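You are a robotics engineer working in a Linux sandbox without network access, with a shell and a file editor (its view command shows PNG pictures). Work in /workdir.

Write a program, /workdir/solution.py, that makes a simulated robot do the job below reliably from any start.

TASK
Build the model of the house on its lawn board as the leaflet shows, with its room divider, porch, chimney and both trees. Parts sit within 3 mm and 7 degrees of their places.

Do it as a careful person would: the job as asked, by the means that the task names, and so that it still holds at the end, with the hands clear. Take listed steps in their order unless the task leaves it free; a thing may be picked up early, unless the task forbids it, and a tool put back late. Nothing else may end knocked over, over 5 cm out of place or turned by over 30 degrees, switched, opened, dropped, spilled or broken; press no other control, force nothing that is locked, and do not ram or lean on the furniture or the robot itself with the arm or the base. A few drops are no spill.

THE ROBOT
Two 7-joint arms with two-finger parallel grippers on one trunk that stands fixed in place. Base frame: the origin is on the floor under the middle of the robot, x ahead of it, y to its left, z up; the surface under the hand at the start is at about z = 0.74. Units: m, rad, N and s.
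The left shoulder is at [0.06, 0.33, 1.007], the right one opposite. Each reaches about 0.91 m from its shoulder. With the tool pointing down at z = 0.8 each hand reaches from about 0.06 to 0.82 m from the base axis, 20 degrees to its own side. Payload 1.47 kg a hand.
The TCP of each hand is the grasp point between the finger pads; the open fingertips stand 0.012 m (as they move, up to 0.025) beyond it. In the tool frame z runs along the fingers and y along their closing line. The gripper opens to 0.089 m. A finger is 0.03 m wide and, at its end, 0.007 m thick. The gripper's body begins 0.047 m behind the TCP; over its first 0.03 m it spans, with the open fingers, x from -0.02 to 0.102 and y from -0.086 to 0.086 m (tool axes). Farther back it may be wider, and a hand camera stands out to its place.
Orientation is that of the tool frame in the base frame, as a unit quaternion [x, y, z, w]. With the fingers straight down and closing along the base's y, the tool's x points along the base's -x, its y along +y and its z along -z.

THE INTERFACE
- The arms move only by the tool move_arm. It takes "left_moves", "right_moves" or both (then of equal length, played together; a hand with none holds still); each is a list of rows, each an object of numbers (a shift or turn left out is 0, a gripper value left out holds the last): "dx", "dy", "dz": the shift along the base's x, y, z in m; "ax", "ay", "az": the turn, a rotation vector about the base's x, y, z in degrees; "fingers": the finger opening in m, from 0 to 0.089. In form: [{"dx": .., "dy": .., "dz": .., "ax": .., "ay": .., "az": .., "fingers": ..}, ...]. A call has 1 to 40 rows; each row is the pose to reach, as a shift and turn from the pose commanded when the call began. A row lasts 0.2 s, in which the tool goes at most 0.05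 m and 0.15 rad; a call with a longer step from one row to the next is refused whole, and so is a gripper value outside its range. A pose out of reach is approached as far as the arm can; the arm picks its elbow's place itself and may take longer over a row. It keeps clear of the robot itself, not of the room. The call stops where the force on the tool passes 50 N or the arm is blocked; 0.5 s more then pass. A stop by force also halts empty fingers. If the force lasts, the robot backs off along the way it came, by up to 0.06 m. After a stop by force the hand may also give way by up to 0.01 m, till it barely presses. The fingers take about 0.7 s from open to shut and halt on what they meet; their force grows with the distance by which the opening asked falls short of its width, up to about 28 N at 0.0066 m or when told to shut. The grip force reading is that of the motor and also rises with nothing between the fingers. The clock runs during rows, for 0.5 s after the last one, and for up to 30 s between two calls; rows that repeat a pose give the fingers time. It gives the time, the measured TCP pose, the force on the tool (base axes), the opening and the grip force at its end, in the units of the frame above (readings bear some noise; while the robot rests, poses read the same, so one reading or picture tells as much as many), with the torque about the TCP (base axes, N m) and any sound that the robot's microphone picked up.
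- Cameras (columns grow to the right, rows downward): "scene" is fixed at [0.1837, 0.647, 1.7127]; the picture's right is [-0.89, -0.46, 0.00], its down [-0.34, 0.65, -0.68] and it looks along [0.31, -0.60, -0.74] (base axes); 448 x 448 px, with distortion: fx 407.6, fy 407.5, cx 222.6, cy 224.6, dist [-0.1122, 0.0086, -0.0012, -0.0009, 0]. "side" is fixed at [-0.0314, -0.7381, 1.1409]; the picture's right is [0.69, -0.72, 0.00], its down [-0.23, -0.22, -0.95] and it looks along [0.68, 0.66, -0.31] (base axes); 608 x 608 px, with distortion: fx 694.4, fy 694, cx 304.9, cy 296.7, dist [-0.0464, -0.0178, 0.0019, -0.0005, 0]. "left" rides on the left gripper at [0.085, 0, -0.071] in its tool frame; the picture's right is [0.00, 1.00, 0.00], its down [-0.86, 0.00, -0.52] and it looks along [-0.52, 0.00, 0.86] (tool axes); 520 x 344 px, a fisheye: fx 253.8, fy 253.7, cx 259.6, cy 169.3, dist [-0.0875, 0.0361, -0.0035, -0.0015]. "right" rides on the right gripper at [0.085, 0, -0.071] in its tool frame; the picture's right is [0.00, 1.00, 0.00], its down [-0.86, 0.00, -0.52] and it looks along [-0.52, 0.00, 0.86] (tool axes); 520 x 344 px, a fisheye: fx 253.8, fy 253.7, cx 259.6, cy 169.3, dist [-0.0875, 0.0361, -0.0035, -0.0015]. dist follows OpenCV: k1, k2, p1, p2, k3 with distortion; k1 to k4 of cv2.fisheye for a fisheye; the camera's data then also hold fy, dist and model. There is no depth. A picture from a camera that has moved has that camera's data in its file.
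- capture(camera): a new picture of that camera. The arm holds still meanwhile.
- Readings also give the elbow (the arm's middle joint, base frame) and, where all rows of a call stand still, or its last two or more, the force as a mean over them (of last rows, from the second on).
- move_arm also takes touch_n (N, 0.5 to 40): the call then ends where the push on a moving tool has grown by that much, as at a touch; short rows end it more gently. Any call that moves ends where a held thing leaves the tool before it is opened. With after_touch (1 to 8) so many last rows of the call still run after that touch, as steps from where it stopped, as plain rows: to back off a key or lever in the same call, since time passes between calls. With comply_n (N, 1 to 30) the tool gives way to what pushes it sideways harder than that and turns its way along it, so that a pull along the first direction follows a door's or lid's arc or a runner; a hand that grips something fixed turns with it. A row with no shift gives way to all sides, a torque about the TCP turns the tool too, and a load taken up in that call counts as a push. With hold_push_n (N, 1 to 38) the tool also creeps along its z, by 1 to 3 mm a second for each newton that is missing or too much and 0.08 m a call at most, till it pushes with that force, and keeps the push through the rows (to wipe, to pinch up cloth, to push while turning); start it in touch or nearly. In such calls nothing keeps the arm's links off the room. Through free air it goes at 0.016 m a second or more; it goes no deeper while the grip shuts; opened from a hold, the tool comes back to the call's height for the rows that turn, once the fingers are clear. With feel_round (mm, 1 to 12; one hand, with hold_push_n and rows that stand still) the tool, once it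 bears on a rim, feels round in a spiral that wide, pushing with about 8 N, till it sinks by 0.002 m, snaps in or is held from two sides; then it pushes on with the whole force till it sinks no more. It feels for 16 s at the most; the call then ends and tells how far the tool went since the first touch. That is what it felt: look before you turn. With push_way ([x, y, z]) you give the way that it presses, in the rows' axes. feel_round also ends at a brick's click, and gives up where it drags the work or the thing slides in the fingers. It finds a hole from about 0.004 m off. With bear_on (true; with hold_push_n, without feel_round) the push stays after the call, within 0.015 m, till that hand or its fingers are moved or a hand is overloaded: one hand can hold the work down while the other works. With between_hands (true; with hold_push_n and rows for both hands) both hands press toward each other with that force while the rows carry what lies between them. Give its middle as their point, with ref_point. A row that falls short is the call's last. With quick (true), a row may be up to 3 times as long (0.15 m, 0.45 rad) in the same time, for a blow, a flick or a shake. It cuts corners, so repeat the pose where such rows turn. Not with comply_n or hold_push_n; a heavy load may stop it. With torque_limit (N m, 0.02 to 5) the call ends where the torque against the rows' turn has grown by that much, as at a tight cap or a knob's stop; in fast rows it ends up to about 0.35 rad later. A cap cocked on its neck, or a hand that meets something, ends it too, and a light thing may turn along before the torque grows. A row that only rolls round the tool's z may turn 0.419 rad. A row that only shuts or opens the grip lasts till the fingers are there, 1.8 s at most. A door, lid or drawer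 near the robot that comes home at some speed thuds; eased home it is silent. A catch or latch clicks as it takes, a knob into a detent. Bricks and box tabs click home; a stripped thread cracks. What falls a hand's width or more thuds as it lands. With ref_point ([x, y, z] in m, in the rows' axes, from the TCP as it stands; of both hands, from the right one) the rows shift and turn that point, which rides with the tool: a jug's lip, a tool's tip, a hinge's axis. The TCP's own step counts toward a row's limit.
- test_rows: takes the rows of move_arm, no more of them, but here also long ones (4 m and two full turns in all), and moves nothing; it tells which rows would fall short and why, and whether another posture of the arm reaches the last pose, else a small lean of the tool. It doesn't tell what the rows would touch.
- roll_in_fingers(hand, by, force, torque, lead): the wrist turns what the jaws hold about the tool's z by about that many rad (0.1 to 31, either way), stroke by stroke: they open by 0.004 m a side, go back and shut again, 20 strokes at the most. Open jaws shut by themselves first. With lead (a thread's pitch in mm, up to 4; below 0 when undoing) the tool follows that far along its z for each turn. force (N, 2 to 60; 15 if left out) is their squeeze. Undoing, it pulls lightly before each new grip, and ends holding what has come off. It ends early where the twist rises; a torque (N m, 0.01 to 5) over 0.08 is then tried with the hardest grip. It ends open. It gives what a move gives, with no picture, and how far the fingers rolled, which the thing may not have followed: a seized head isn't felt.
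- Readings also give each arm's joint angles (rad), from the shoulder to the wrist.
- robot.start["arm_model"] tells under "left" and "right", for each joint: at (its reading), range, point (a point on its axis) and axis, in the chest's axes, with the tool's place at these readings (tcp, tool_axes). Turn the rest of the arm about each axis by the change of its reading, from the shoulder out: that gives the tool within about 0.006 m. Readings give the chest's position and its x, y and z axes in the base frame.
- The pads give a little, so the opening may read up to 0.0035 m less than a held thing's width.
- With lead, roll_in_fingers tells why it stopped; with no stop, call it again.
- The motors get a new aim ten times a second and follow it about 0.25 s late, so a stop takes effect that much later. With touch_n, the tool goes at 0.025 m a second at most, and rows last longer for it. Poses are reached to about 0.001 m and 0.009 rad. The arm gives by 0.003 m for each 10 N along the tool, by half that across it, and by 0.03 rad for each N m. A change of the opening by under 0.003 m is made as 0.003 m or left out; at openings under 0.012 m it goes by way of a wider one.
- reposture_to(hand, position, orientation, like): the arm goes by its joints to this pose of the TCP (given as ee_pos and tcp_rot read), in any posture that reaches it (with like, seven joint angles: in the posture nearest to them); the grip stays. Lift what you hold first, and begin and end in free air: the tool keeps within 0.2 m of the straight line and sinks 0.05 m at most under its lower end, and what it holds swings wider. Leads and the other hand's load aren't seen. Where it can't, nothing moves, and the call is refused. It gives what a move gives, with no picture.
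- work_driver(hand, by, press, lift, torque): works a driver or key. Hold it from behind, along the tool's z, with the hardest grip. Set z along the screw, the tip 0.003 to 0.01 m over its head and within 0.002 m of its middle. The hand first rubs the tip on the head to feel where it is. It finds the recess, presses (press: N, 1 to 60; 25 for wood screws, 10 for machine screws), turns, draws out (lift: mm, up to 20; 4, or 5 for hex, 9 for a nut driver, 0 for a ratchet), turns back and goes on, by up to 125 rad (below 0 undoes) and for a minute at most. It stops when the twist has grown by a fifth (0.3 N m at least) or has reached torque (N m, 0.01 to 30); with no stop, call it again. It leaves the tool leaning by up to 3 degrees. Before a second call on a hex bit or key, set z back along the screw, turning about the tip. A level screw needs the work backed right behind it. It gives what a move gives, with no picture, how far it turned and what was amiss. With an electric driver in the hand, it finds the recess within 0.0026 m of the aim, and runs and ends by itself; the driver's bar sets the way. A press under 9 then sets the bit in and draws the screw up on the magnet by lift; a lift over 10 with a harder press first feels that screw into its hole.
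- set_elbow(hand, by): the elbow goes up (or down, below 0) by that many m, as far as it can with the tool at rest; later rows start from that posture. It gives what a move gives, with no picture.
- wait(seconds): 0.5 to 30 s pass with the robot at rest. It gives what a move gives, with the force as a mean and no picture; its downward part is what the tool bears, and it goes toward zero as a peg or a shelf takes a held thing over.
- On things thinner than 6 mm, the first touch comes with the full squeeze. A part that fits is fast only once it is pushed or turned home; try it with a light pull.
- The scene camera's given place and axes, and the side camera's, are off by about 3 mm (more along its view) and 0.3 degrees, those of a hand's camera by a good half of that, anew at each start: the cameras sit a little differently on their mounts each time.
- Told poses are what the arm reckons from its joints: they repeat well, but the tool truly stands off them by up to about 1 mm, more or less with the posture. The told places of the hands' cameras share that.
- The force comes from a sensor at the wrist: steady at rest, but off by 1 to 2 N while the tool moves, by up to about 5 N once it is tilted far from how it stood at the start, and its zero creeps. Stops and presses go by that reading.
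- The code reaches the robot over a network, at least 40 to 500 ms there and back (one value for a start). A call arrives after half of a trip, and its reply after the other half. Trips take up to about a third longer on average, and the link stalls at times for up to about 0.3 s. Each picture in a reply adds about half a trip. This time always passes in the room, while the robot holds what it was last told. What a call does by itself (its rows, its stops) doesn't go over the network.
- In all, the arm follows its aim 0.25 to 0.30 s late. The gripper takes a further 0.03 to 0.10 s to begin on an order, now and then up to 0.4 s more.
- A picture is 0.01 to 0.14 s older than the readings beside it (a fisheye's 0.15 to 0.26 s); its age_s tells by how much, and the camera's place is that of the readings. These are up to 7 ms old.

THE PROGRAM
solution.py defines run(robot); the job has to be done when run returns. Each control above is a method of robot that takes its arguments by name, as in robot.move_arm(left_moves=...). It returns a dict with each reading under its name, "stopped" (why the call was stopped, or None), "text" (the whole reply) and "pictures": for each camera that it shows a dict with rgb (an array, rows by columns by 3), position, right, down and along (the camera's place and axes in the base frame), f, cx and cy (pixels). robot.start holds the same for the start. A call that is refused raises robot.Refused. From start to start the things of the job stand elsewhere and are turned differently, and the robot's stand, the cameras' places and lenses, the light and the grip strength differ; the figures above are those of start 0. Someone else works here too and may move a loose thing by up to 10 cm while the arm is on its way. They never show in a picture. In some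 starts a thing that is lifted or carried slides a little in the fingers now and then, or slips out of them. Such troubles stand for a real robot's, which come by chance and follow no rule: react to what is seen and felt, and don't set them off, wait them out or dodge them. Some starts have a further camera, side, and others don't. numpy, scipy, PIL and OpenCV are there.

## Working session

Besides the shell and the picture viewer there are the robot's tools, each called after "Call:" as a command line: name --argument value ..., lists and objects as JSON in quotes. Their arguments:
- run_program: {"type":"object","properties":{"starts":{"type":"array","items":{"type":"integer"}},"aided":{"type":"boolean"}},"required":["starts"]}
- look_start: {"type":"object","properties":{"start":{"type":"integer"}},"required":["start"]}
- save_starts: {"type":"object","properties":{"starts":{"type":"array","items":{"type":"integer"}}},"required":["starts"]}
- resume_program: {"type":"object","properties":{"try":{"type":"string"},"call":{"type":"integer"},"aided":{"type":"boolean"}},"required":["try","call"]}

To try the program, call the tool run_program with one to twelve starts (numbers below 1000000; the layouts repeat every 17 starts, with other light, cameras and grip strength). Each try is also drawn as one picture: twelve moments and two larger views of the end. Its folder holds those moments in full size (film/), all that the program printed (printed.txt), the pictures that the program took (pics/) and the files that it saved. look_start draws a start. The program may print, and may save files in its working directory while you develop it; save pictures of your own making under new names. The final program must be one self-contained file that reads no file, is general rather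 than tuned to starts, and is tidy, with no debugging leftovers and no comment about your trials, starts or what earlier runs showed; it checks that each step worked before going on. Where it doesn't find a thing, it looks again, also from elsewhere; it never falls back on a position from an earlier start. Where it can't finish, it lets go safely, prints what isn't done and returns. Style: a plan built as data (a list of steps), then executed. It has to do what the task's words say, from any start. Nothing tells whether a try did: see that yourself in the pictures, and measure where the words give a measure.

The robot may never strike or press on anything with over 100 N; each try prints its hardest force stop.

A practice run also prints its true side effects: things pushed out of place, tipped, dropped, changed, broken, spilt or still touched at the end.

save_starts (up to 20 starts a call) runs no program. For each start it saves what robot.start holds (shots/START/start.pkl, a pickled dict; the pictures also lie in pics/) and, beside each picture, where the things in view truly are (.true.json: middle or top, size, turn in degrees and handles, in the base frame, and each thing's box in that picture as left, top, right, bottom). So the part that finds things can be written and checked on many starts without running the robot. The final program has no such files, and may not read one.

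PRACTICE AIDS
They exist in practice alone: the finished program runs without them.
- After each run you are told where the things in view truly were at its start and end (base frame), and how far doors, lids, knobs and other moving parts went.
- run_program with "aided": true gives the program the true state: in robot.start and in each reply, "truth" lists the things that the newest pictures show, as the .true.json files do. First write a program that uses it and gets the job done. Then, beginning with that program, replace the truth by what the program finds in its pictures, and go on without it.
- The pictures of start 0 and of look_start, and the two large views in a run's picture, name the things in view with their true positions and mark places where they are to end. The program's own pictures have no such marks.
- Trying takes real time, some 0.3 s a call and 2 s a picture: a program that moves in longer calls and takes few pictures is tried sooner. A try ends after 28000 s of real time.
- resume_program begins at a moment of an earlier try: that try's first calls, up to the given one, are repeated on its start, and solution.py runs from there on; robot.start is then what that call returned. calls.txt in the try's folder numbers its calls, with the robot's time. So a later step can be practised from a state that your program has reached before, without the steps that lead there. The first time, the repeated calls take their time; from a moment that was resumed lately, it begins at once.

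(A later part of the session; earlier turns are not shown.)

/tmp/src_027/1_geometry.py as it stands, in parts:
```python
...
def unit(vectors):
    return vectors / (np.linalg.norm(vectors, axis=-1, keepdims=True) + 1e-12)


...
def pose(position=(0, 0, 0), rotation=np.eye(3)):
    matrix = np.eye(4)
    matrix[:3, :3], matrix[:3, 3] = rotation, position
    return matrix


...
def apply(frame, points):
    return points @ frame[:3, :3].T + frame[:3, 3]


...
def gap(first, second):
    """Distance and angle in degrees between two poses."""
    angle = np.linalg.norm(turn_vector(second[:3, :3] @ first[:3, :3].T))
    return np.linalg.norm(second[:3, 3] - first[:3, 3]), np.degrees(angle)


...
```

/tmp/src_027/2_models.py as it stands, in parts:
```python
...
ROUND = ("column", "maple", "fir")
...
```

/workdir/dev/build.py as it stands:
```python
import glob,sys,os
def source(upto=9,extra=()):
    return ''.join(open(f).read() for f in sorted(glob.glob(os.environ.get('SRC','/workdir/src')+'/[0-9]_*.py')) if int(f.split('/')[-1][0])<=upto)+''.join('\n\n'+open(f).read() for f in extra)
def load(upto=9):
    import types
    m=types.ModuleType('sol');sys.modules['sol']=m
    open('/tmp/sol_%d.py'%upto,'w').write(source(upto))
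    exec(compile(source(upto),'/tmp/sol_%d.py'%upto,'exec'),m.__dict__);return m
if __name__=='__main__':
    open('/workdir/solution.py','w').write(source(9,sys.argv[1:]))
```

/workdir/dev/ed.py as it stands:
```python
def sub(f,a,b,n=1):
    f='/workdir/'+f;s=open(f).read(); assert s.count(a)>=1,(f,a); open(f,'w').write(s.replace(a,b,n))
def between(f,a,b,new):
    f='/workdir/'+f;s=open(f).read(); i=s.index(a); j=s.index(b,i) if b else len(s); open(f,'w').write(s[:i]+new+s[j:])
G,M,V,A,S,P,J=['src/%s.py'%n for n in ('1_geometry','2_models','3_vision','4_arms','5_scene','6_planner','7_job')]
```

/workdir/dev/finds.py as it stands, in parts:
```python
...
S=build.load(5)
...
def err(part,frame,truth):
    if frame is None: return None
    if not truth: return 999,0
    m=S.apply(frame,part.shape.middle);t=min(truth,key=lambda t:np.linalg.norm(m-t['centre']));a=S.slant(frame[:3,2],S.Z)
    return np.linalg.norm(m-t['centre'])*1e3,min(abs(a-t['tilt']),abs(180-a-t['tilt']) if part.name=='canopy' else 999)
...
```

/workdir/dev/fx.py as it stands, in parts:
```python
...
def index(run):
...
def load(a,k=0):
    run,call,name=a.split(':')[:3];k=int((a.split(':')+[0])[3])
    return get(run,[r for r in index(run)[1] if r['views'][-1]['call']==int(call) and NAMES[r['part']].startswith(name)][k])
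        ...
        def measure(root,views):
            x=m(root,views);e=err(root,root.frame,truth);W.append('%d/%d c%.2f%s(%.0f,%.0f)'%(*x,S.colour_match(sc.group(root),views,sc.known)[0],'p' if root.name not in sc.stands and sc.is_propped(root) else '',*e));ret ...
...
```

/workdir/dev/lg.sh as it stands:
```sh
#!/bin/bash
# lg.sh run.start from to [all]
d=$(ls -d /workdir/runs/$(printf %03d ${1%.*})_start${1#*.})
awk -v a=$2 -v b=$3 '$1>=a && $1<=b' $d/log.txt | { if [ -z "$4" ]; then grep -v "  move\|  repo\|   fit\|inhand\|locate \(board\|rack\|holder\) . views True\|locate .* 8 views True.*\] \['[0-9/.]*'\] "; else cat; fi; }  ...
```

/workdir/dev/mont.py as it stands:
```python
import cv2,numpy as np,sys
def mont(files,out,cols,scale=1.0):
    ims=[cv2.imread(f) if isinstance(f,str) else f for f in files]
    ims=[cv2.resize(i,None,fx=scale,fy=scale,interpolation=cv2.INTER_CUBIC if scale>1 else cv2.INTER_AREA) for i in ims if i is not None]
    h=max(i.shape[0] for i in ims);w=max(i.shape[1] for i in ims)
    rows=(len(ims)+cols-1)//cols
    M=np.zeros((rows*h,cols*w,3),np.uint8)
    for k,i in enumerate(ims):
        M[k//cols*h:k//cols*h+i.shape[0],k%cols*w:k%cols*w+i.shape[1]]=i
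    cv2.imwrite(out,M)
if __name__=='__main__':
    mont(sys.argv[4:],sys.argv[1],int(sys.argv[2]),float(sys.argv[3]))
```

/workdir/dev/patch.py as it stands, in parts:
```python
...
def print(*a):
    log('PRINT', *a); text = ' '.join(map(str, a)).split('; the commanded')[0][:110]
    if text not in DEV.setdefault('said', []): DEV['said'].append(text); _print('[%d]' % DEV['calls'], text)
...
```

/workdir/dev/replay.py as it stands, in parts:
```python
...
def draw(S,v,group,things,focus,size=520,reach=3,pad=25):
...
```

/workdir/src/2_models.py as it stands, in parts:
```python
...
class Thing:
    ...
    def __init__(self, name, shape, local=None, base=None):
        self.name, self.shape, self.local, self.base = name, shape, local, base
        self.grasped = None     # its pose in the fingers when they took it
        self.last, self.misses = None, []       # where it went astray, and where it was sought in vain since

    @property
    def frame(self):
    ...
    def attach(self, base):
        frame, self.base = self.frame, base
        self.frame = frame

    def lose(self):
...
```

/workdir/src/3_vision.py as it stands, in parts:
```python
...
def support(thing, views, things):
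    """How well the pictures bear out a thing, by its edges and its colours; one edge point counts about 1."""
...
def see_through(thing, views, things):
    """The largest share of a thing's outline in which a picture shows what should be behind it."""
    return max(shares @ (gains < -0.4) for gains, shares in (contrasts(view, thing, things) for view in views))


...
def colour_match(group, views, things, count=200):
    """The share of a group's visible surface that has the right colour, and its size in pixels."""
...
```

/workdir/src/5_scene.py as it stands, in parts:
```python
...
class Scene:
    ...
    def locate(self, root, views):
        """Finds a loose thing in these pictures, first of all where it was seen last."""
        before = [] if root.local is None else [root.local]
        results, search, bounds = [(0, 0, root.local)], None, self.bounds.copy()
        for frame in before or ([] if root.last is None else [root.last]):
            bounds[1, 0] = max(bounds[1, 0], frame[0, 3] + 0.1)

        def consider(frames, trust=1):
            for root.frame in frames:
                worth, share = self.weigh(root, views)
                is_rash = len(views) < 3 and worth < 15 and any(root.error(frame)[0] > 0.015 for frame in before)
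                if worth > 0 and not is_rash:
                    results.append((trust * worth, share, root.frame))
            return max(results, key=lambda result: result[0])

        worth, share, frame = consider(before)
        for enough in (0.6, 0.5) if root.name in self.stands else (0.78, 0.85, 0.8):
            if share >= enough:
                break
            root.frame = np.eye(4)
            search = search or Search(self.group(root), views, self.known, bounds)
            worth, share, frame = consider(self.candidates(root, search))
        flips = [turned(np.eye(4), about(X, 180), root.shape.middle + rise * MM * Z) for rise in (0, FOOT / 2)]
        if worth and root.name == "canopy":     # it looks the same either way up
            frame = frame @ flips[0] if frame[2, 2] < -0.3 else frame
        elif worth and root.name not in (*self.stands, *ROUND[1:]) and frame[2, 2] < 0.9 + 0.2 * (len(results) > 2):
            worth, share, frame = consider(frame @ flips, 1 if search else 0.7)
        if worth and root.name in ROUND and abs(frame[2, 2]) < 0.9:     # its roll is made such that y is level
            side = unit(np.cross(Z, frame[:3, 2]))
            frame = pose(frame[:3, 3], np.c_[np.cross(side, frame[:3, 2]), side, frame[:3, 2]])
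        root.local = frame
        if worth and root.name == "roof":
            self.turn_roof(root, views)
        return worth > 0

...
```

Call:
run_program --starts '[152,153,154,156,159,161]' --aided true

```text
start 152: the program ran to its end; ended at 911 s after 470 calls; force stops 0; side effects: none; picture: runs/033_start152/film.png
truly, at the start (base frame, m): room divider middle [0.456, 0.285, 0.784], turned -80.0 degrees; doorway wall middle [0.5, 0.292, 0.788], turned -80.0 degrees; window wall middle [0.543, 0.3, 0.788], turned -80.0 degrees; gable wall middle [0.586, 0.308, 0.806], turned -80.0 degrees; gable wall middle [0.63, 0.315, 0.806], turned -80.0 degrees; model door middle [0.382, -0.206, 0.777], turned -80.0 degrees; porch column middle [0.392, -0.262, 0.782], turned -80.0 degrees; porch column middle [0.401, -0.317, 0.782], turned -80.0 degrees; model fir middle [0.394, -0.381, 0.755], turned 117.0 degrees; model maple middle [0.391, -0.132, 0.772], turned 103.0 degrees; model chimney middle [0.456, -0.307, 0.818], turned -80.0 degrees; porch canopy middle [0.358, 0.039, 0.745], turned -127.0 degrees; model roof middle [0.585, -0.367, 0.771], turned -102.0 degrees; lawn board middle [0.53, 0.0, 0.75], turned -90.0 degrees; small parts holder middle [0.419, -0.257, 0.749], turned -80.0 degrees; wall holder middle [0.543, 0.3, 0.749], turned -80.0 degrees
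truly, at the end (base frame, m): room divider middle [0.555, 0.035, 0.786], turned -180.0 degrees; doorway wall middle [0.504, 0.0, 0.79], turned -90.0 degrees; window wall middle [0.606, 0.0, 0.79], turned -90.0 degrees; gable wall middle [0.555, -0.081, 0.808], turned 180.0 degrees; gable wall middle [0.555, 0.081, 0.808], turned 180.0 degrees; model door middle [0.504, 0.0, 0.779], turned -90.0 degrees; porch column middle [0.476, 0.028, 0.784], turned 135.0 degrees; porch column middle [0.471, -0.058, 0.793], turned -67.0 degrees; model fir middle [0.394, -0.381, 0.755], turned 117.0 degrees; model maple middle [0.391, -0.132, 0.772], turned 103.0 degrees; model chimney middle [0.455, -0.307, 0.818], turned -80.0 degrees; porch canopy middle [0.358, 0.039, 0.745], turned -127.0 degrees; model roof middle [0.585, -0.367, 0.771], turned -102.0 degrees; small parts holder middle [0.419, -0.256, 0.749], turned -81.0 degrees; lawn board middle [0.53, 0.0, 0.75], turned -90.0 degrees; wall holder middle [0.543, 0.3, 0.749], turned -80.0 degrees
[261] column: FORCED DROP
[399] column: it has moved
[424] column: it is not where it was
[470] dev real time cap

start 153: the program ran to its end; ended at 862 s after 454 calls; force stops 0; side effects: none; picture: runs/033_start153/film.png
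truly, at the start (base frame, m): room divider middle [0.603, 0.297, 0.784], turned -92.0 degrees; doorway wall middle [0.647, 0.295, 0.788], turned -92.0 degrees; window wall middle [0.691, 0.293, 0.788], turned -92.0 degrees; gable wall middle [0.735, 0.291, 0.806], turned -92.0 degrees; gable wall middle [0.779, 0.29, 0.806], turned -92.0 degrees; model door middle [0.482, -0.214, 0.777], turned -90.0 degrees; porch column middle [0.482, -0.27, 0.782], turned -90.0 degrees; porch column middle [0.482, -0.326, 0.782], turned -90.0 degrees; model fir middle [0.441, -0.135, 0.755], turned -34.0 degrees; model maple middle [0.464, -0.421, 0.772], turned 47.0 degrees; model chimney middle [0.538, -0.326, 0.818], turned -90.0 degrees; porch canopy middle [0.476, 0.026, 0.745], turned -96.0 degrees; model roof middle [0.682, -0.339, 0.771], turned 111.0 degrees; small parts holder middle [0.51, -0.27, 0.749], turned -90.0 degrees; lawn board middle [0.63, 0.0, 0.75], turned -90.0 degrees
truly, at the end (base frame, m): room divider middle [0.655, 0.035, 0.786], turned 180.0 degrees; doorway wall middle [0.604, 0.0, 0.79], turned -90.0 degrees; window wall middle [0.706, 0.0, 0.79], turned -90.0 degrees; gable wall middle [0.655, -0.081, 0.808], turned 180.0 degrees; gable wall middle [0.655, 0.081, 0.808], turned -180.0 degrees; model door middle [0.604, 0.0, 0.779], turned -90.0 degrees; porch column middle [0.573, -0.01, 0.765], turned -180.0 degrees; porch column middle [0.483, -0.326, 0.782], turned -91.0 degrees; model fir middle [0.441, -0.135, 0.755], turned -34.0 degrees; model maple middle [0.464, -0.421, 0.772], turned 47.0 degrees; model chimney middle [0.538, -0.326, 0.818], turned -90.0 degrees; porch canopy middle [0.476, 0.026, 0.745], turned -96.0 degrees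; model roof middle [0.682, -0.339, 0.771], turned 111.0 degrees; small parts holder middle [0.511, -0.27, 0.749], turned -91.0 degrees; lawn board middle [0.63, 0.0, 0.75], turned -90.0 degrees
[292] column: FORCED DROP
[331] column: there was no way to take it from where it lay
[365] column: it is not where it was
[455] dev real time cap

start 154: the program ran to its end; ended at 795 s after 385 calls; force stops 0; side effects: none; picture: runs/033_start154/film.png
truly, at the start (base frame, m): room divider middle [0.631, 0.398, 0.784], turned -73.0 degrees; doorway wall middle [0.673, 0.411, 0.788], turned -73.0 degrees; window wall middle [0.715, 0.424, 0.788], turned -73.0 degrees; gable wall middle [0.757, 0.437, 0.806], turned -73.0 degrees; gable wall middle [0.799, 0.45, 0.806], turned -73.0 degrees; model door middle [0.529, -0.135, 0.777], turned -98.0 degrees; porch column middle [0.522, -0.191, 0.782], turned -98.0 degrees; porch column middle [0.514, -0.246, 0.782], turned -98.0 degrees; model fir middle [0.508, 0.151, 0.765], turned -34.0 degrees; model maple middle [0.614, -0.138, 0.772], turned -164.0 degrees; model chimney middle [0.57, -0.254, 0.818], turned -98.0 degrees; porch canopy middle [0.519, 0.153, 0.745], turned -103.0 degrees; model roof middle [0.751, -0.282, 0.771], turned 0.0 degrees; small parts holder middle [0.55, -0.195, 0.749], turned -98.0 degrees; lawn board middle [0.68, 0.1, 0.75], turned -90.0 degrees
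truly, at the end (base frame, m): room divider middle [0.69, 0.136, 0.786], turned -180.0 degrees; doorway wall middle [0.638, 0.101, 0.79], turned -90.0 degrees; window wall middle [0.741, 0.101, 0.79], turned -90.0 degrees; gable wall middle [0.69, 0.019, 0.808], turned -180.0 degrees; gable wall middle [0.69, 0.182, 0.808], turned 0.0 degrees; model door middle [0.639, 0.101, 0.779], turned -90.0 degrees; porch column middle [0.611, 0.165, 0.765], turned -17.0 degrees; porch column middle [0.514, -0.246, 0.782], turned -98.0 degrees; model fir middle [0.561, 0.552, 0.755], turned 59.0 degrees; model maple middle [0.614, -0.138, 0.772], turned -164.0 degrees; model chimney middle [0.57, -0.254, 0.818], turned -98.0 degrees; porch canopy middle [0.498, 0.212, 0.745], turned -105.0 degrees; model roof middle [0.751, -0.282, 0.771], turned 0.0 degrees; wall holder middle [0.714, 0.424, 0.749], turned -73.0 degrees
[179] pull on the board: it has moved
[341] column: FORCED DROP
[380] column: there was no way to take it from where it lay
[386] dev real time cap

start 156: the program ran to its end; ended at 925 s after 482 calls; force stops 0; side effects: none; picture: runs/033_start156/film.png
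truly, at the start (base frame, m): room divider middle [0.659, 0.25, 0.784], turned -86.0 degrees; doorway wall middle [0.703, 0.253, 0.788], turned -86.0 degrees; window wall middle [0.747, 0.256, 0.788], turned -86.0 degrees; gable wall middle [0.791, 0.259, 0.806], turned -86.0 degrees; gable wall middle [0.835, 0.261, 0.806], turned -86.0 degrees; model door middle [0.476, -0.264, 0.777], turned -95.0 degrees; porch column middle [0.471, -0.32, 0.782], turned -95.0 degrees; porch column middle [0.466, -0.376, 0.782], turned -95.0 degrees; model fir middle [0.464, 0.025, 0.755], turned 6.0 degrees; model maple middle [0.48, -0.081, 0.782], turned -83.0 degrees; model chimney middle [0.522, -0.381, 0.818], turned -95.0 degrees; porch canopy middle [0.47, -0.107, 0.745], turned -97.0 degrees; model roof middle [0.657, -0.404, 0.771], turned -97.0 degrees; small parts holder middle [0.499, -0.322, 0.749], turned -95.0 degrees; lawn board middle [0.63, -0.05, 0.75], turned -90.0 degrees
truly, at the end (base frame, m): room divider middle [0.655, -0.015, 0.786], turned 180.0 degrees; doorway wall middle [0.604, -0.05, 0.79], turned -90.0 degrees; window wall middle [0.706, -0.05, 0.79], turned -90.0 degrees; gable wall middle [0.655, -0.132, 0.808], turned 0.0 degrees; gable wall middle [0.655, 0.031, 0.808], turned 0.0 degrees; model door middle [0.604, -0.05, 0.779], turned -90.0 degrees; porch column middle [0.576, -0.022, 0.784], turned -100.0 degrees; porch column middle [0.466, -0.376, 0.782], turned -95.0 degrees; model fir middle [0.464, 0.025, 0.755], turned 6.0 degrees; model maple middle [0.48, -0.081, 0.782], turned -83.0 degrees; model chimney middle [0.522, -0.381, 0.818], turned -95.0 degrees; porch canopy middle [0.47, -0.107, 0.745], turned -97.0 degrees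; model roof middle [0.657, -0.404, 0.771], turned -97.0 degrees; small parts holder middle [0.499, -0.322, 0.749], turned -95.0 degrees; lawn board middle [0.63, -0.05, 0.75], turned -90.0 degrees
[294] column: FORCED DROP
[330] column: it has moved
[342] column: it is not where it was
[483] dev real time cap

start 159: the program ran to its end; ended at 816 s after 436 calls; force stops 0; side effects: none; picture: runs/033_start159/film.png
truly, at the start (base frame, m): room divider middle [0.485, 0.236, 0.784], turned -91.0 degrees; doorway wall middle [0.529, 0.235, 0.788], turned -91.0 degrees; window wall middle [0.573, 0.234, 0.788], turned -91.0 degrees; gable wall middle [0.617, 0.233, 0.806], turned -91.0 degrees; gable wall middle [0.661, 0.232, 0.806], turned -91.0 degrees; model door middle [0.454, -0.278, 0.777], turned -91.0 degrees; porch column middle [0.453, -0.334, 0.782], turned -91.0 degrees; porch column middle [0.451, -0.39, 0.782], turned -91.0 degrees; model fir middle [0.428, -0.043, 0.755], turned -114.0 degrees; model maple middle [0.548, -0.488, 0.772], turned -69.0 degrees; model chimney middle [0.507, -0.392, 0.818], turned -91.0 degrees; porch canopy middle [0.472, 0.035, 0.745], turned 23.0 degrees; model roof middle [0.676, -0.331, 0.771], turned -166.0 degrees; small parts holder middle [0.481, -0.335, 0.749], turned -91.0 degrees; wall holder middle [0.573, 0.234, 0.749], turned -91.0 degrees; lawn board middle [0.63, -0.05, 0.75], turned -90.0 degrees
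truly, at the end (base frame, m): room divider middle [0.655, -0.015, 0.786], turned -180.0 degrees; doorway wall middle [0.604, -0.05, 0.79], turned -90.0 degrees; window wall middle [0.706, -0.05, 0.79], turned -90.0 degrees; gable wall middle [0.655, -0.131, 0.808], turned -180.0 degrees; gable wall middle [0.655, 0.031, 0.808], turned 180.0 degrees; model door middle [0.604, -0.05, 0.779], turned -90.0 degrees; porch column middle [0.576, -0.022, 0.784], turned -82.0 degrees; porch column middle [0.576, -0.078, 0.784], turned -75.0 degrees; model fir middle [0.428, -0.043, 0.755], turned -114.0 degrees; model maple middle [0.548, -0.488, 0.772], turned -69.0 degrees; model chimney middle [0.507, -0.392, 0.818], turned -91.0 degrees; porch canopy middle [0.472, 0.035, 0.745], turned 23.0 degrees; model roof middle [0.676, -0.331, 0.771], turned -166.0 degrees; small parts holder middle [0.481, -0.335, 0.749], turned -91.0 degrees; lawn board middle [0.63, -0.05, 0.75], turned -90.0 degrees; leaflet middle [0.935, -0.321, 0.873], turned -99.0 degrees
[272] column: FORCED DROP
[387] column: it has moved
[436] The house is built.

start 161: the program ran to its end; ended at 898 s after 486 calls; force stops 0; side effects: none; picture: runs/033_start161/film.png
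truly, at the start (base frame, m): room divider middle [0.503, 0.373, 0.784], turned -97.0 degrees; doorway wall middle [0.547, 0.368, 0.788], turned -97.0 degrees; window wall middle [0.59, 0.363, 0.788], turned -97.0 degrees; gable wall middle [0.634, 0.358, 0.806], turned -97.0 degrees; gable wall middle [0.678, 0.353, 0.806], turned -97.0 degrees; model door middle [0.422, -0.154, 0.777], turned -87.0 degrees; porch column middle [0.425, -0.21, 0.782], turned -87.0 degrees; porch column middle [0.428, -0.265, 0.782], turned -87.0 degrees; model fir middle [0.384, 0.068, 0.755], turned 165.0 degrees; model maple middle [0.481, -0.207, 0.782], turned -87.0 degrees; model chimney middle [0.484, -0.263, 0.818], turned -87.0 degrees; porch canopy middle [0.428, -0.05, 0.745], turned -98.0 degrees; model roof middle [0.621, -0.23, 0.771], turned -85.0 degrees; small parts holder middle [0.453, -0.208, 0.749], turned -87.0 degrees; lawn board middle [0.58, 0.05, 0.75], turned -90.0 degrees; wall holder middle [0.59, 0.363, 0.749], turned -97.0 degrees
truly, at the end (base frame, m): room divider middle [0.605, 0.085, 0.786], turned 180.0 degrees; doorway wall middle [0.554, 0.05, 0.79], turned -90.0 degrees; window wall middle [0.656, 0.05, 0.79], turned -90.0 degrees; gable wall middle [0.605, -0.031, 0.808], turned -180.0 degrees; gable wall middle [0.606, 0.131, 0.808], turned 180.0 degrees; model door middle [0.554, 0.05, 0.779], turned -90.0 degrees; porch column middle [0.526, 0.078, 0.784], turned 155.0 degrees; porch column middle [0.442, -0.22, 0.791], turned -82.0 degrees; model fir middle [0.384, 0.068, 0.755], turned 165.0 degrees; model maple middle [0.481, -0.206, 0.782], turned -87.0 degrees; model chimney middle [0.484, -0.262, 0.818], turned -87.0 degrees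; porch canopy middle [0.428, -0.05, 0.745], turned -98.0 degrees; model roof middle [0.621, -0.23, 0.771], turned -85.0 degrees; wall holder middle [0.59, 0.363, 0.749], turned -97.0 degrees; small parts holder middle [0.453, -0.208, 0.749], turned -87.0 degrees
[275] column: FORCED DROP
[377] column: stopped in row 6 (right hand): the held thing left the tool
[410] column: it has moved
[442] column: it is not where it was
[487] dev real time cap
```

```bash
cd /workdir/dev; for a in "152 262" "153 293" "154 342" "156 295" "159 273" "161 276"; do set -- $a; echo "== $1"; W=135 ./lg.sh 33.$1 $2 700 | grep -v "confirm\|locate \(roof\|canopy\|maple\|fir\|board\|rack\|holder\)\|sight\| text \|grip . 0.0\|STEP" ; done
```

```text
== 152
 284 478 locate column 8 views True [449.4 -45.1 767.2] tilt 96 true[-1.6 -1.1 1.2] t90 NEW [40/0.92, 17/0.74, 40/0.92, 22/0.82, 23/0.8
 291 500 TAKE column right tilt 16/0 stretch 0.55/0.49 hold [-22.4 6. -0.5] to [434.6 -454.3 745.4]
 294 534 locate column 1 views True [449.1 -44.8 765.7] tilt 90 true[-1.9 -0.8 -0.3] t90 [1.4 -0.2 -4.7 5.6 -1.2 3. ] [25/1.00, 13/0.83
 296 537 locate column 1 views True [449.9 -45.5 765.7] tilt 90 true[-1.1 -1.5 -0.3] t90 [1. -0.8 0. -0. 0. 0.5] [68/0.99, 24/0.79, 21/
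 301 543 hover -2.1 [0. 0. -0.1]
 302 544 grip r 0 w9.9 F [0.2, -0.8, 2.3]
 314 569 locate column 1 views True [423.4 -484.7 745.3] tilt 90 true[0.4 1.3 0.3] t90 [4.1 -3.2 0.4 7.5 13. 0.1] [4/0.70, 1/0.60, 5/0.
 314 569 TAKE column right tilt 40/50 stretch 0.52/0.60 hold [-25.8 0. 49.3] to [474. 27. 752.8]
 319 583 locate column 1 views True [422.5 -484.7 745.3] tilt 90 true[-0.5 1.3 0.3] t90 [-0.6 -0.3 -0. 0. -0. -0.8] [6/0.96, 4/0.88, 3/
 321 586 locate column 1 views True [422.2 -485.8 745.2] tilt 90 true[-0.8 0.2 0.2] t90 [-0.6 -0.8 -0.1 -0. 0. 0.7] [16/1.00, 5/0.78, 4
 326 593 hover 1.4 [0.2 -1.1 -0.5]
 327 594 grip r 0 w9.9 F [0.7, -2.4, 0.7]
 349 630 TAKE column right tilt 20/20 stretch 0.34/0.60 hold [-4. -2.3 56.8] to [476.1 -28.5 752.5]
 360 649 grip r 0 w9.9 F [0.2, -0.5, 2.4]
 365 657 grip r 0 w0.0 F [0.4, -0.9, 0.1]
 365 657 PRINT column: FORCED DROP
 388 695 locate column 8 views True [470.1 -57.7 792.8] tilt 0 true[-0.9 0.3 -0.2] t0 NEW [16/0.78, 16/0.78, 20/0.82, 23/0.83, 20/0.80,
 395 721 TAKE column left tilt 0/0 stretch 0.76/0.73 hold [-0. 0. 57.7] to [475. -29.6 753.8]
 399 735 locate column 1 views True [461.1 -55.2 793.7] tilt 163 true[-9.9 2.8 0.7] t0 [0.3 0.4 63.5 -170.6 -23.8 24.5] [3/0.93, 4/0.68
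 399 735 PRINT column: it has moved
 405 744 TAKE column right tilt 43/30 stretch 0.46/0.54 hold [-25.4 -6.8 27.2] to [434.6 -454.3 745.4]
 408 760 locate column 1 views True [457.9 -57.8 792.7] tilt 163 true[-13.1 0.2 -0.3] t0 [-3.4 -2.1 -0.8 -1. -0.4 0.2] [4/0.88, 2/0.77,
 408 760 locate column 1 views True [457.4 -57.9 792.4] tilt 164 true[-13.6 0.1 -0.6] t0 [-0.6 0.2 -0.3 -0.5 -0.2 0. ] [4/0.90, 2/0.74,
 410 764 locate column 1 views True [493.7 -61.5 791.8] tilt 1 true[22.7 -3.5 -1.2] t0 [27.8 -1.9 -63.3 89.7 138.4 -8.5] [5/0.73, 3/0.6
 410 764 PRINT column: it has moved
 420 784 TAKE column left tilt 1/0 stretch 0.78/0.72 hold [3.2 12.1 67.2] to [474.3 -29.3 752.3]
 424 804 locate column 1 views False [4/1.00, 4/1.00, 1/0.72, 1/0.91, 4/1.00, 2/0.78, 3/0.94, 2/0.89, 2/0.89, 1/0.82, 3/0.94, ] 3.7s
 424 804 PRINT column: it is not where it was
 463 869 locate column 16 views True [469.1 -57.8 793.6] tilt 0 true[-1.9 0.2 0.6] t0 NEW [1/0.69, 1/0.69, 1/0.65, 1/0.68, 1/0.67, 0/0.
 470 910 PRINT dev real time cap
 470 910 END real 1507 cpu 272
== 153
 315 496 locate column 8 views True [578.2 1.1 764.4] tilt 90 true[0.2 0.1 -0.6] t90 NEW [6/0.68, 20/0.92, 0/0.52, 5/0.63, 22/1.00, 1/0
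 322 519 SLIDE column
 326 557 locate column 1 views True [576. 6.8 765.4] tilt 90 true[-2. 5.8 0.4] t90 [-2.7 -58.3 0.8 -0. -0.4 179.2] [5/0.78, 5/0.85, 5/0
 330 569 rub [0.1 -20. -0.1] [0.5 -16.6 11.1]
 331 570 PRINT column: there was no way to take it from where it lay
 354 608 locate column 8 views True [573.1 -9.3 764.9] tilt 90 true[0.1 0.7 -0.1] t90 NEW [7/0.63, 6/0.72, 20/0.90, 12/0.78, 3/0.64, 20
 361 631 TAKE column left tilt 0/0 stretch 0.83/0.60 hold [-17.3 0. 32. ] to [517. 207. 744.5]
 365 670 locate column 1 views False [3/0.75, 0/0.50, 2/0.69, ] 8.0s
 365 670 PRINT column: it is not where it was
 404 732 locate column 16 views True [573.3 -8.9 763.8] tilt 90 true[0.3 1.1 -1.2] t90 NEW [6/0.67, 28/0.90, 0/0.62, 0/0.50, 7/0.69, 28
 411 764 TAKE column left tilt 0/0 stretch 0.83/0.59 hold [-17.3 0. 32. ] to [517. 327. 744.5]
 415 803 locate column 1 views False [0/0.57, 4/0.83, ] 4.6s
 415 803 PRINT column: it is not where it was
 454 862 locate column 16 views True [573.5 -9. 764.1] tilt 90 true[0.5 1. -0.9] t90 NEW [3/0.59, 3/0.69, 6/0.83, 4/0.79, 0/0.51, 4/0.7
 455 862 PRINT dev real time cap
 455 862 END real 1504 cpu 356
== 154
 363 699 locate column 8 views True [612.2 153.9 765.9] tilt 90 true[1.2 -1.1 0.9] t90 NEW [73/0.88, 65/0.90, 71/0.88, 64/0.90, 66/0.83
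 370 730 SLIDE column
 374 769 locate column 1 views True [609.3 155.1 766.3] tilt 90 true[-1.7 0.1 1.3] t90 [-1.9 1.1 0.2 0.4 -0. 1.8] [70/0.99, 20/0.76, 9/
 377 776 hover 2.0 [0.1 -0.3 -0.9]
 380 781 PRINT column: there was no way to take it from where it lay
 386 794 PRINT dev real time cap
 386 794 END real 1501 cpu 369
== 156
 317 551 locate column 8 views True [577.2 -23.6 787.4] tilt 2 true[1.2 -1.6 3.4] t0 NEW [41/0.87, 41/0.87, 2/0.61, 21/0.73, 3/0.66, 3/
 324 574 TAKE column left tilt 2/0 stretch 0.84/0.85 hold [0. 0. 57.7] to [575.7 -21.2 753.6]
 328 586 locate column 1 views True [576.1 -21.4 787.5] tilt 2 true[0.1 0.6 3.5] t0 [-0.7 2.5 0.1 0.5 -0.7 -0. ] [7/1.00] 0.0s
 330 590 locate column 1 views True [573.4 -21.6 781.9] tilt 0 true[-2.6 0.4 -2.1] t0 [-3.7 0.4 -5.6 -0.7 1.9 132.7] [2/0.82, 7/0.81, ]
 330 590 locate column 1 views True [573.4 -21.6 781.9] tilt 0 true[-2.6 0.4 -2.1] t0 [0. 0. 0. 0. 0. 0.] [2/0.82, 7/0.81, ] 5.5s
 330 590 PRINT column: it has moved
 339 610 TAKE column right tilt 10/10 stretch 0.75/0.75 hold [0.6 -2.3 57.4] to [575.2 -21.7 753.7]
 342 619 locate column 1 views False [] 0.4s
 342 619 PRINT column: it is not where it was
 382 688 locate column 16 views True [576.2 -23.3 788.6] tilt 1 true[0.2 -1.3 4.6] t0 NEW [13/0.73, 11/0.70, 2/0.67, 1/0.61, 19/0.81, 1
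 389 731 TAKE column left tilt 11/10 stretch 0.79/0.79 hold [0.6 2.3 57.4] to [575.2 -21.7 753.2]
 393 744 locate column 1 views False [] 0.8s
 393 744 PRINT column: it is not where it was
 432 807 locate column 16 views True [575.8 -22.4 788.8] tilt 1 true[-0.2 -0.4 4.8] t0 NEW [6/0.76, 5/0.72, 8/0.82, 0/0.63, 5/0.72, 0/0
 439 848 TAKE column left tilt 10/10 stretch 0.80/0.79 hold [1.7 1.7 57.4] to [575.4 -21.9 754. ]
 443 863 locate column 1 views False [] 0.6s
 443 863 PRINT column: it is not where it was
 482 925 locate column 16 views True [576.1 -23.1 787.8] tilt 2 true[0.1 -1.1 3.8] t0 NEW [3/0.77, 0/0.62, 0/0.50, 0/0.55, 0/0.52, 0/0.
 483 925 PRINT dev real time cap
 483 925 END real 1513 cpu 291
== 159
 295 531 locate column 8 views True [556.9 -74.1 792.5] tilt 0 true[0.9 -0.1 -0.5] t0 NEW [11/0.64, 10/0.63, 8/0.61, 9/0.63, 12/0.67, 9
 302 555 TAKE column left tilt 0/0 stretch 0.87/0.85 hold [0. 0. 57.7] to [575.6 -22. 751.8]
 306 568 locate column 1 views True [555. -73.2 791.7] tilt 0 true[-1. 0.8 -1.3] t0 [-1.9 1.1 -0.8 0.3 0.1 -0. ] [11/0.95] 0.0s
 308 572 locate column 1 views True [553.8 -73. 791.7] tilt 0 true[-2.2 1. -1.3] t0 [-1.3 0.1 0. -0. 0. -0. ] [16/0.89] 0.0s
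 308 572 locate column 1 views True [553.8 -73. 791.7] tilt 0 true[-2.2 1. -1.3] t0 [-0. 0. -0. 0. 0. -0.] [16/0.89] 0.0s
 312 578 grip l 0 w10.0 F [0.0, 0.3, 0.2]
 336 614 TAKE column right tilt 20/20 stretch 0.43/0.67 hold [-4. -2.3 56.8] to [575.4 -77.4 752.9]
 347 634 grip r 0 w10.0 F [0.5, 0.7, 0.4]
 352 643 grip r 0 w0.0 F [1.0, 0.5, 0.2]
 352 643 PRINT column: FORCED DROP
 375 684 locate column 8 views True [525.5 -209.2 772.1] tilt 0 true[0.5 -0.2 0.1] t0 NEW [10/0.62, 13/0.64, 8/0.60, 18/0.69, 6/0.55, 2
 382 708 TAKE column right tilt 0/0 stretch 0.63/0.77 hold [0. -0. 57.7] to [575.9 -77.9 752. ]
 385 720 locate column 1 views True [524.3 -209.9 772.2] tilt 0 true[-0.7 -0.9 0.2] t0 [-1.2 -0.7 0. 0. 0. 0. ] [28/1.00] 0.1s
 387 723 locate column 1 views True [529.6 -211.4 772.1] tilt 0 true[4.6 -2.4 0.1] t0 [5.4 -1.5 -0. -0. 0. 143.4] [23/0.77, 21/0.77, 5/
 387 723 PRINT column: it has moved
 397 742 TAKE column right tilt 10/10 stretch 0.57/0.71 hold [0.6 -2.3 57.4] to [576.5 -77.9 752.2]
 400 753 locate column 1 views True [528.6 -208.6 772.2] tilt 0 true[3.6 0.4 0.2] t0 [-1.1 2.9 0. 0. -0. -0. ] [10/0.81] 0.0s
 402 757 locate column 1 views True [523. -209.7 772.1] tilt 0 true[-2. -0.7 0.1] t0 [-5.5 -1.2 -0. -0.1 -0. 0.1] [26/0.82] 0.0s
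 406 762 grip r 0 w10.0 F [0.7, 0.6, 0.7]
 436 816 PRINT The house is built.
 436 816 END real 1288 cpu 197
== 161
 298 478 locate column 8 views True [501.7 8.2 765.5] tilt 90 true[1.7 0.2 -0.5] t90 NEW [74/0.88, 46/0.77, 74/0.88, 42/0.76, 79/0.89, 
 305 501 TAKE column right tilt 0/0 stretch 0.74/0.55 hold [-17.3 0. 32. ] to [505. -352.5 743.7]
 308 538 locate column 1 views True [501.2 6.9 765.2] tilt 90 true[1.2 -1.1 -0.8] t90 [-1.1 -1.2 -0.4 0.2 -0.1 -1. ] [32/0.98, 7/0.73, 
 310 541 locate column 1 views True [502.2 6.8 765.2] tilt 90 true[2.2 -1.2 -0.8] t90 [2. -0.4 0. -0. 0. 1.8] [65/1.00, 22/0.77, 22/0.7
 315 548 hover 5.3 [-0.1 0. -1. ]
 316 549 grip r 0 w64.4 F [0.2, 0.1, -0.2]
 328 571 locate column 1 views True [491.6 -381.3 743.8] tilt 90 true[-1.4 1.7 -1.2] t90 [3. -1.2 -2.3 0.1 -0. -0.2] [21/0.97, 10/0.82,
 328 571 TAKE column right tilt 50/40 stretch 0.51/0.72 hold [-24.5 0. 53.7] to [526.9 80. 752.6]
 333 581 locate column 1 views True [491. -382.3 743.7] tilt 90 true[-2. 0.7 -1.3] t90 [0.1 -1.5 -0.1 -0. 0. -1.5] [8/0.95, 6/0.89, 6/0
 335 584 locate column 1 views True [492. -383.4 743.7] tilt 90 true[-1. -0.4 -1.3] t90 [0.3 -0.6 -0. 0. -0. 1.5] [17/0.96, 6/0.77, 5/0
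 340 590 hover 1.4 [0.5 -0.3 0.7]
 341 592 grip r 0 w10.0 F [-0.2, -0.2, 0.0]
 364 630 TAKE column right tilt 10/10 stretch 0.41/0.73 hold [-1.2 -2.1 57.4] to [526.3 21.9 753.4]
 375 645 grip r 0 w10.0 F [0.1, -0.1, 0.2]
 377 649 PRINT column: stopped in row 6 (right hand): the held thing left the tool
 400 688 locate column 8 views True [442.5 -220.8 790.3] tilt 0 true[0.5 -0.8 -0.7] t0 NEW [40/0.94, 41/0.95, 38/0.96, 36/0.93, 7/0.86,
 407 710 TAKE column right tilt 10/10 stretch 0.44/0.73 hold [-2.3 0.6 57.4] to [526.6 24. 752.9]
 410 721 locate column 1 views True [441.2 -218.3 790.2] tilt 0 true[-0.8 1.7 -0.8] t0 [-1.3 2.4 -0.1 -0.3 -0.1 -144.6] [4/0.75, 3/0.96
 410 721 PRINT column: it has moved
 417 733 TAKE column right tilt 10/10 stretch 0.43/0.73 hold [1.7 -1.7 57.4] to [527.2 23.7 754.4]
 420 745 locate column 1 views True [438.9 -217.3 799.6] tilt 12 true[-3.1 2.7 8.6] t0 [-9. 1.4 10.1 -11.5 8.6 -109.9] [2/0.68, 3/0.96,
 420 745 PRINT column: it has moved
 427 758 TAKE column right tilt 8/20 stretch 0.45/0.66 hold [2.3 4. 56.8] to [526.9 23.2 753.7]
 430 771 locate column 1 views True [441.4 -218.1 790.2] tilt 0 true[-0.6 1.9 -0.8] t0 [9.3 -1.1 -10.1 10.7 -9.2 102.5] [4/1.00, 3/0.96
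 430 771 PRINT column: it has moved
 437 785 TAKE column right tilt 0/0 stretch 0.51/0.79 hold [0. 0. 62.7] to [526.8 24.6 753.1]
 440 796 locate column 1 views True [441. -218. 790.2] tilt 0 true[-1. 2. -0.8] t0 [-0.4 0.1 0. -0. 0. -0. ] [9/0.94] 0.0s
 442 799 locate column 1 views False [1/0.86, 3/1.00, 1/0.57, 1/0.86, 2/0.57, 1/0.79, 0/0.60, 0/0.60, 1/0.76, 1/0.79, 2/0.84, 0/0.65, 0
 442 799 PRINT column: it is not where it was
 485 876 locate column 16 views True [442.9 -219.4 790.1] tilt 0 true[0.9 0.6 -0.9] t0 NEW [26/0.88, 1/0.88, ] 13.9s
 487 898 PRINT dev real time cap
 487 898 END real 1510 cpu 261
```

```bash
cd /workdir/dev; export OMP_NUM_THREADS=1 OPENBLAS_NUM_THREADS=1; python3 - <<'EOF'
from ed import *
sub(M,"""        self.last, self.misses = None, []       # where it went astray, and where it was sought in vain since
""","""        self.last, self.misses = None, []       # where it went astray, and where it was sought in vain since
        self.proofs = []        # pictures from all round that show it where it lies now
""")
sub(M,"""        frame, self.base = self.frame, base
        self.frame = frame
""","""        frame, self.base, self.proofs = self.frame, base, []
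        self.frame = frame
""")
sub(S,"""        results, search, bounds = [(0, 0, root.local)], None, self.bounds.copy()
""","""        proofs = root.proofs if before and len(views) < 3 else []
        results, search, bounds, views = [(0, 0, root.local)], None, self.bounds.copy(), [*proofs, *views]
""")
sub(S,"""            if share >= enough:
""","""            if share >= enough or worth and proofs:
""")
sub(S,"""        if worth and root.name in ROUND and abs(frame[2, 2]) < 0.9:     # its roll is made such that y is level
            side = unit(np.cross(Z, frame[:3, 2]))
            frame = pose(frame[:3, 3], np.c_[np.cross(side, frame[:3, 2]), side, frame[:3, 2]])
        root.local = frame
""","""        if worth and root.name in ROUND:        # its roll can't be seen, so it is always taken the same way
            side = unit(np.cross(Z if abs(frame[2, 2]) < 0.9 else X, frame[:3, 2]))
            frame = pose(frame[:3, 3], np.c_[np.cross(side, frame[:3, 2]), side, frame[:3, 2]])
        root.local = frame
        if root.name == "column" and not proofs:        # it is too faint for one picture to overrule many
            root.proofs = views if worth and len(views) > 2 else []
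""")
EOF
cat > colseq.py <<'EOF'
# colseq.py run.start ... : replays the column locates of a run in order, keeping the proofs
import sys,time,numpy as np,fx
from finds import S,err
for run in sys.argv[1:]:
    keep={}
    for r in fx.index(run)[1]:
        if fx.NAMES[r['part']]!='column': continue
        k=r['part'];r,sc,part,views,truth=fx.get(run,r);W=[];w=sc.weigh
        def weigh(root,views):
            x=w(root,views);W.append('%d/%.2f'%x);return x
        sc.weigh=weigh
        if len(views)>2:
            part.local=r['old'];keep[k]=(r['old'],views);print(run,views[-1].call,len(views),'sweep',np.round(err(part,part.local,truth)));continue
        if k not in keep or min(np.linalg.norm(S.apply(keep[k][0],part.shape.middle)-t['centre']) for t in truth or [dict(centre=9)])>.02: continue
        part.local,part.proofs=keep[k];before=part.local;t=time.time();ok=sc.locate(part,views)
        print('   ',views[-1].call,'old',r['old'] is not None and np.round(err(part,r['old'],truth)),'new',ok and np.round(err(part,part.local,truth)),W[:6],'turn %.0f'%S.gap(before,part.local)[1],'%.1fs'%(time.time()-t),flush=True)
        if ok: keep[k]=(part.local,keep[k][1])
EOF
(python3 colseq.py 33.152 33.153 33.154 30.151 32.151 > /tmp/a.txt 2>&1 &) ; sleep 2; python3 colseq.py 33.156 33.159 33.161 31.151; sleep 5; cat /tmp/a.txt
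```

```text
33.156 317 8 sweep [4. 2.]
    328 old [4. 2.] new [3. 2.] ['46/0.84'] turn 58 0.1s
    330 old [3. 0.] new [3. 1.] ['25/0.75'] turn 1 0.1s
    330 old [3. 0.] new [3. 1.] ['25/0.76'] turn 0 0.1s
    342 old False new [2. 1.] ['42/0.89'] turn 0 0.1s
33.156 382 16 sweep [5. 1.]
    393 old False new [4. 1.] ['54/0.82'] turn 71 0.2s
33.156 432 16 sweep [5. 1.]
    443 old False new [3. 1.] ['41/0.74'] turn 37 0.2s
33.156 482 16 sweep [4. 2.]
33.159 295 8 sweep [1. 0.]
    306 old [2. 0.] new [1. 0.] ['52/0.88'] turn 172 0.2s
    308 old [3. 0.] new [1. 0.] ['35/0.80'] turn 0 0.2s
    308 old [3. 0.] new [1. 0.] ['36/0.80'] turn 0 0.2s
33.159 375 8 sweep [1. 0.]
    385 old [1. 0.] new [0. 0.] ['100/0.86'] turn 72 0.1s
    387 old [5. 0.] new [1. 0.] ['76/0.79'] turn 0 0.2s
    400 old [4. 0.] new [0. 0.] ['81/0.84'] turn 0 0.2s
    402 old [2. 0.] new [1. 0.] ['69/0.78'] turn 0 0.2s
33.161 298 8 sweep [2. 0.]
    308 old [2. 0.] new [2. 0.] ['119/0.93', '54/0.79', '71/0.84'] turn 0 0.6s
    310 old [3. 0.] new [2. 0.] ['146/0.92', '71/0.79', '76/0.80'] turn 0 0.7s
33.161 400 8 sweep [1. 0.]
    410 old [2. 0.] new [1. 0.] ['38/0.86'] turn 163 0.1s
    420 old [10. 12.] new [1. 0.] ['0/0.00', '33/0.84', '0/0.00', '0/0.00', '0/0.00', '0/0.00'] turn 0 7.3s
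    430 old [2. 0.] new [1. 0.] ['29/0.85'] turn 0 0.1s
    440 old [2. 0.] new [1. 0.] ['27/0.85'] turn 0 0.1s
    442 old False new False ['0/0.00', '0/0.00', '0/0.00', '0/0.00', '0/0.00', '0/0.00'] turn 0 16.2s
    442 old False new False ['0/0.00', '0/0.00', '0/0.00', '0/0.00', '0/0.00', '0/0.00'] turn 0 17.6s
33.161 485 16 sweep [1. 0.]
31.151 584 8 sweep [3. 4.]
    586 old [2. 7.] new [3. 1.] ['120/0.89', '96/0.84', '19/0.57'] turn 132 0.5s
    588 old [3. 2.] new [3. 1.] ['143/0.87', '46/0.66', '0/0.00'] turn 1 0.7s
31.151 637 16 sweep [3. 4.]
33.152 284 8 sweep [2. 6.]
    294 old [2. 0.] new [2. 0.] ['69/0.94', '45/0.87', '43/0.86'] turn 7 0.4s
    296 old [2. 0.] new [2. 0.] ['119/0.97', '62/0.84', '62/0.84'] turn 0 0.4s
33.152 388 8 sweep [1. 0.]
    399 old [ 10. 163.] new [622.   0.] ['0/0.00', '0/0.00', '0/0.00', '0/0.00', '0/0.00', '0/0.00'] turn 171 6.8s
33.152 463 16 sweep [2. 0.]
33.153 315 8 sweep [1. 0.]
    326 old [6. 0.] new [1. 0.] ['20/0.84', '6/0.59', '4/0.57'] turn 1 0.7s
33.153 354 8 sweep [1. 0.]
    365 old False new [1. 0.] ['26/0.91', '13/0.72', '13/0.72'] turn 1 0.6s
33.153 404 16 sweep [2. 0.]
    415 old False new [2. 0.] ['72/0.91', '26/0.71', '26/0.71'] turn 0 1.2s
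33.153 454 16 sweep [1. 0.]
33.154 363 8 sweep [2. 0.]
    374 old [2. 0.] new [2. 0.] ['18/0.57', '24/0.62', '23/0.61'] turn 2 0.6s
30.151 584 8 sweep [3. 1.]
    587 old [3. 1.] new [3. 1.] ['151/0.93', '136/0.88', '29/0.63'] turn 147 0.7s
    589 old [2. 1.] new [1. 1.] ['164/0.89', '74/0.75', '36/0.64'] turn 0 0.7s
32.151 618 8 sweep [4. 0.]
    621 old [5. 1.] new [3. 1.] ['97/0.86', '45/0.75', '46/0.75'] turn 2 0.7s
32.151 648 8 sweep [3. 7.]
    659 old [2. 0.] new [2. 0.] ['60/0.77', '49/0.77', '51/0.77'] turn 7 0.6s
    661 old [3. 0.] new [3. 0.] ['96/0.82', '39/0.67', '37/0.66'] turn 0 0.7s
```

```bash
cd /workdir/dev; export OMP_NUM_THREADS=1 OPENBLAS_NUM_THREADS=1; cat > x.py <<'EOF'
import fx,finds,cv2,numpy as np,replay,time
from finds import S,err,crop,mont
np.set_printoptions(precision=2,suppress=True,linewidth=200)
ims=[]
for run,a,b in (('33.152',388,399),('33.161',400,420),('33.161',400,442)):
    r0,sc0,p0,proofs,_=fx.load('%s:%d:column'%(run,a));r,sc,part,views,truth=fx.load('%s:%d:column'%(run,b))
    for vs in (proofs,views,proofs+views):
        part.local=r0['old'];f,s=sc.measure(part,vs);print(run,b,len(vs),f,s,np.round(S.colour_match([part],vs,sc.known),2),np.round(err(part,part.local,truth)),'support %.0f see %.2f'%(S.support(part,views,sc.known),S.see_through(part,views,sc.known)))
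    part.local=r0['old'];print([np.round(S.colour_match([part],[v],sc.known),2).tolist() for v in proofs])
    ims.append(replay.draw(S,views[0],[part],sc.known,part,300,pad=20))
    for v in sorted(proofs,key=lambda v:-S.colour_match([part],[v],sc.known)[1])[:2]: ims.append(replay.draw(S,v,[part],sc.known,part,300,pad=20))
mont(ims,'/workdir/view/a.png',6)
EOF
python3 x.py; sed -n 45,135p ../src/3_vision.py
```

```text
33.152 399 8 86 106 [  0.47 679.87] [2. 0.] support 31 see 0.02
33.152 399 1 23 35 [  0.35 178.01] [3. 0.] support 44 see 0.00
33.152 399 9 100 139 [  0.45 831.33] [2. 0.] support 38 see 0.01
[[0.0, 0.0], [0.0, 0.0], [0.51, 136.28], [0.46, 212.42], [0.47, 149.58], [0.0, 0.0], [0.0, 0.0], [0.45, 181.03]]
33.161 420 8 100 106 [  0.51 546.82] [1. 0.] support -6 see 0.47
33.161 420 1 23 32 [  0.52 135.04] [2. 0.] support 16 see 0.40
33.161 420 9 112 137 [  0.51 681.43] [1. 0.] support -4 see 0.46
[[0.0, 0.0], [0.0, 0.0], [0.0, 4.73], [0.48, 157.54], [0.45, 181.58], [0.0, 0.0], [0.0, 0.0], [0.6, 203.0]]
33.161 442 8 100 106 [  0.51 546.82] [1. 0.] support -63 see 0.54
33.161 442 1 48 69 [  0.33 761.98] [2. 0.] support -39 see 0.42
33.161 442 9 120 176 [   0.4  1306.39] [1. 0.] support -61 see 0.52
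[[0.0, 0.0], [0.0, 0.0], [0.0, 4.73], [0.48, 157.54], [0.45, 181.58], [0.0, 0.0], [0.0, 0.0], [0.6, 203.0]]

COLOUR_TABLE = np.array(list(COLOURS.values()))
TABLE_COLOUR, WHITE, BLACK, HOLE, SOIL = map(COLOUR_NAMES.index, ("table", "white", "black", "hole", "soil"))
UNKNOWN = -1
COARSE = 2          # pixels to a cell of the colour maps


class View:
    """One picture of a hand camera."""

    def __init__(self, picture, correction):
        axes = np.array([picture["right"], picture["down"], picture["along"]]).T
        self.frame = pose(picture["position"], Rotation.from_matrix(axes).as_matrix()) @ correction
        self.image = np.asarray(picture["rgb"], np.float32)
        self.focal = np.array([picture["f"], picture.get("fy", picture["f"])])
        self.centre = np.array([picture["cx"], picture["cy"]])
        self.distortion = np.append(np.asarray(picture["dist"])[::-1], 1)
        self.grey, self.table, self.grippers = None, None, []
        self._maps = None

    @property
    def origin(self):
        return self.frame[:3, 3]

    def project(self, points):
        local = (points - self.origin) @ self.frame[:3, :3]
        aside = np.hypot(local[..., 0], local[..., 1]) + 1e-12
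        angle = np.minimum(np.arctan2(aside, local[..., 2]), 1.5)
        scale = angle * np.polyval(self.distortion, angle ** 2) / aside
        return local[..., :2] * scale[..., None] * self.focal + self.centre

    def rays(self, pixels):
        flat = (pixels - self.centre) / self.focal
        bent = np.linalg.norm(flat, axis=-1, keepdims=True)
        angles = np.linspace(0, 1.5, 300)
        angle = np.interp(bent, angles * np.polyval(self.distortion, angles ** 2), angles)
        return np.concatenate([unit(flat) * np.sin(angle), np.cos(angle)], axis=-1) @ self.frame[:3, :3].T

    def shows(self, pixels, border=0):
        size = np.array(self.image.shape[1::-1]) - 1
        inside = np.all((pixels >= border) & (pixels <= size - border), axis=-1)
        return inside & (np.linalg.norm(pixels - self.centre, axis=-1) < 250 - border)

    def colours(self, pixels):
        maps = pixels.astype(np.float32)
        return cv2.remap(self.image, maps[..., 0], maps[..., 1], cv2.INTER_LINEAR,
                         borderMode=cv2.BORDER_REPLICATE)

    def tints(self, colours):
        logs = np.log(colours * (140 / self.grey) + 6) - np.log(146)
        return np.stack([logs[..., 0] - logs[..., 1], logs[..., 2] - logs[..., 1], logs.mean(axis=-1)], axis=-1)

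    def likeness(self, colours, kinds, shade=0):
        """How much colours look like those of the kit, from 0 to 1; shade is an allowance for dark ones."""
        table = COLOUR_TABLE[kinds]
        misfit = self.tints(colours) - table[..., :3]
        misfit = np.sum((misfit / table[..., 3:] / (1 + shade * np.maximum(-misfit[..., 2:], 0))) ** 2, axis=-1)
        return np.where(kinds == UNKNOWN, 0.5, 1 / (1 + (misfit / 9) ** 2))

    def cast(self, rays, things):
        """Distance, colour and surface normal of what the model holds along these rays."""
        distance = np.where(rays[:, 2] < -0.05, (self.table - self.origin[2]) / np.minimum(rays[:, 2], -0.05), 9.0)
        colour = np.where(distance < 9, TABLE_COLOUR, UNKNOWN)
        normal = np.tile(Z, (len(rays), 1))
        for thing in dict.fromkeys((*things, *self.grippers)):
            towards = thing.middle - self.origin
            near = np.flatnonzero(towards @ towards - np.maximum(rays @ towards, 0) ** 2 < thing.shape.radius ** 2)
            if len(near):
                rotation = thing.frame[:3, :3]
                reach, kind, facing = thing.shape.cast(apply(inverse(thing.frame), self.origin), rays[near] @ rotation)
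                first = reach < distance[near]
                near = near[first]
                distance[near], normal[near] = reach[first], facing[first] @ rotation.T
                colour[near] = kind[first]
        return distance, colour, normal

    def balance(self, things, widths, with_tint):
        """Adjusts grey, the table's colour in this picture, by those pixels that look as expected."""
        pixels = np.mgrid[10:self.image.shape[1]:12, 10:self.image.shape[0]:12].reshape(2, -1).T
        rays = self.rays(pixels)
        distance, kinds, _ = self.cast(rays, things)
        usable = self.shows(pixels, 8) & (kinds != BLACK) & (distance < 0.6) \
            & (self.origin[0] + distance * rays[:, 0] > 0.42)
        colours = self.colours(pixels[None])[0][usable]
        for width in widths:
            misfit = self.tints(colours) - COLOUR_TABLE[kinds[usable], :3]
            alike = (np.abs(misfit[:, :2]).max(axis=1) < width) & (colours[:, 1] > 50)
            if alike.sum() > 20:
                red, blue, bright = np.median(misfit[alike], axis=0)
                self.grey = self.grey * np.exp(bright + with_tint * (np.array([red, 0, blue]) - (red + blue) / 3))
```

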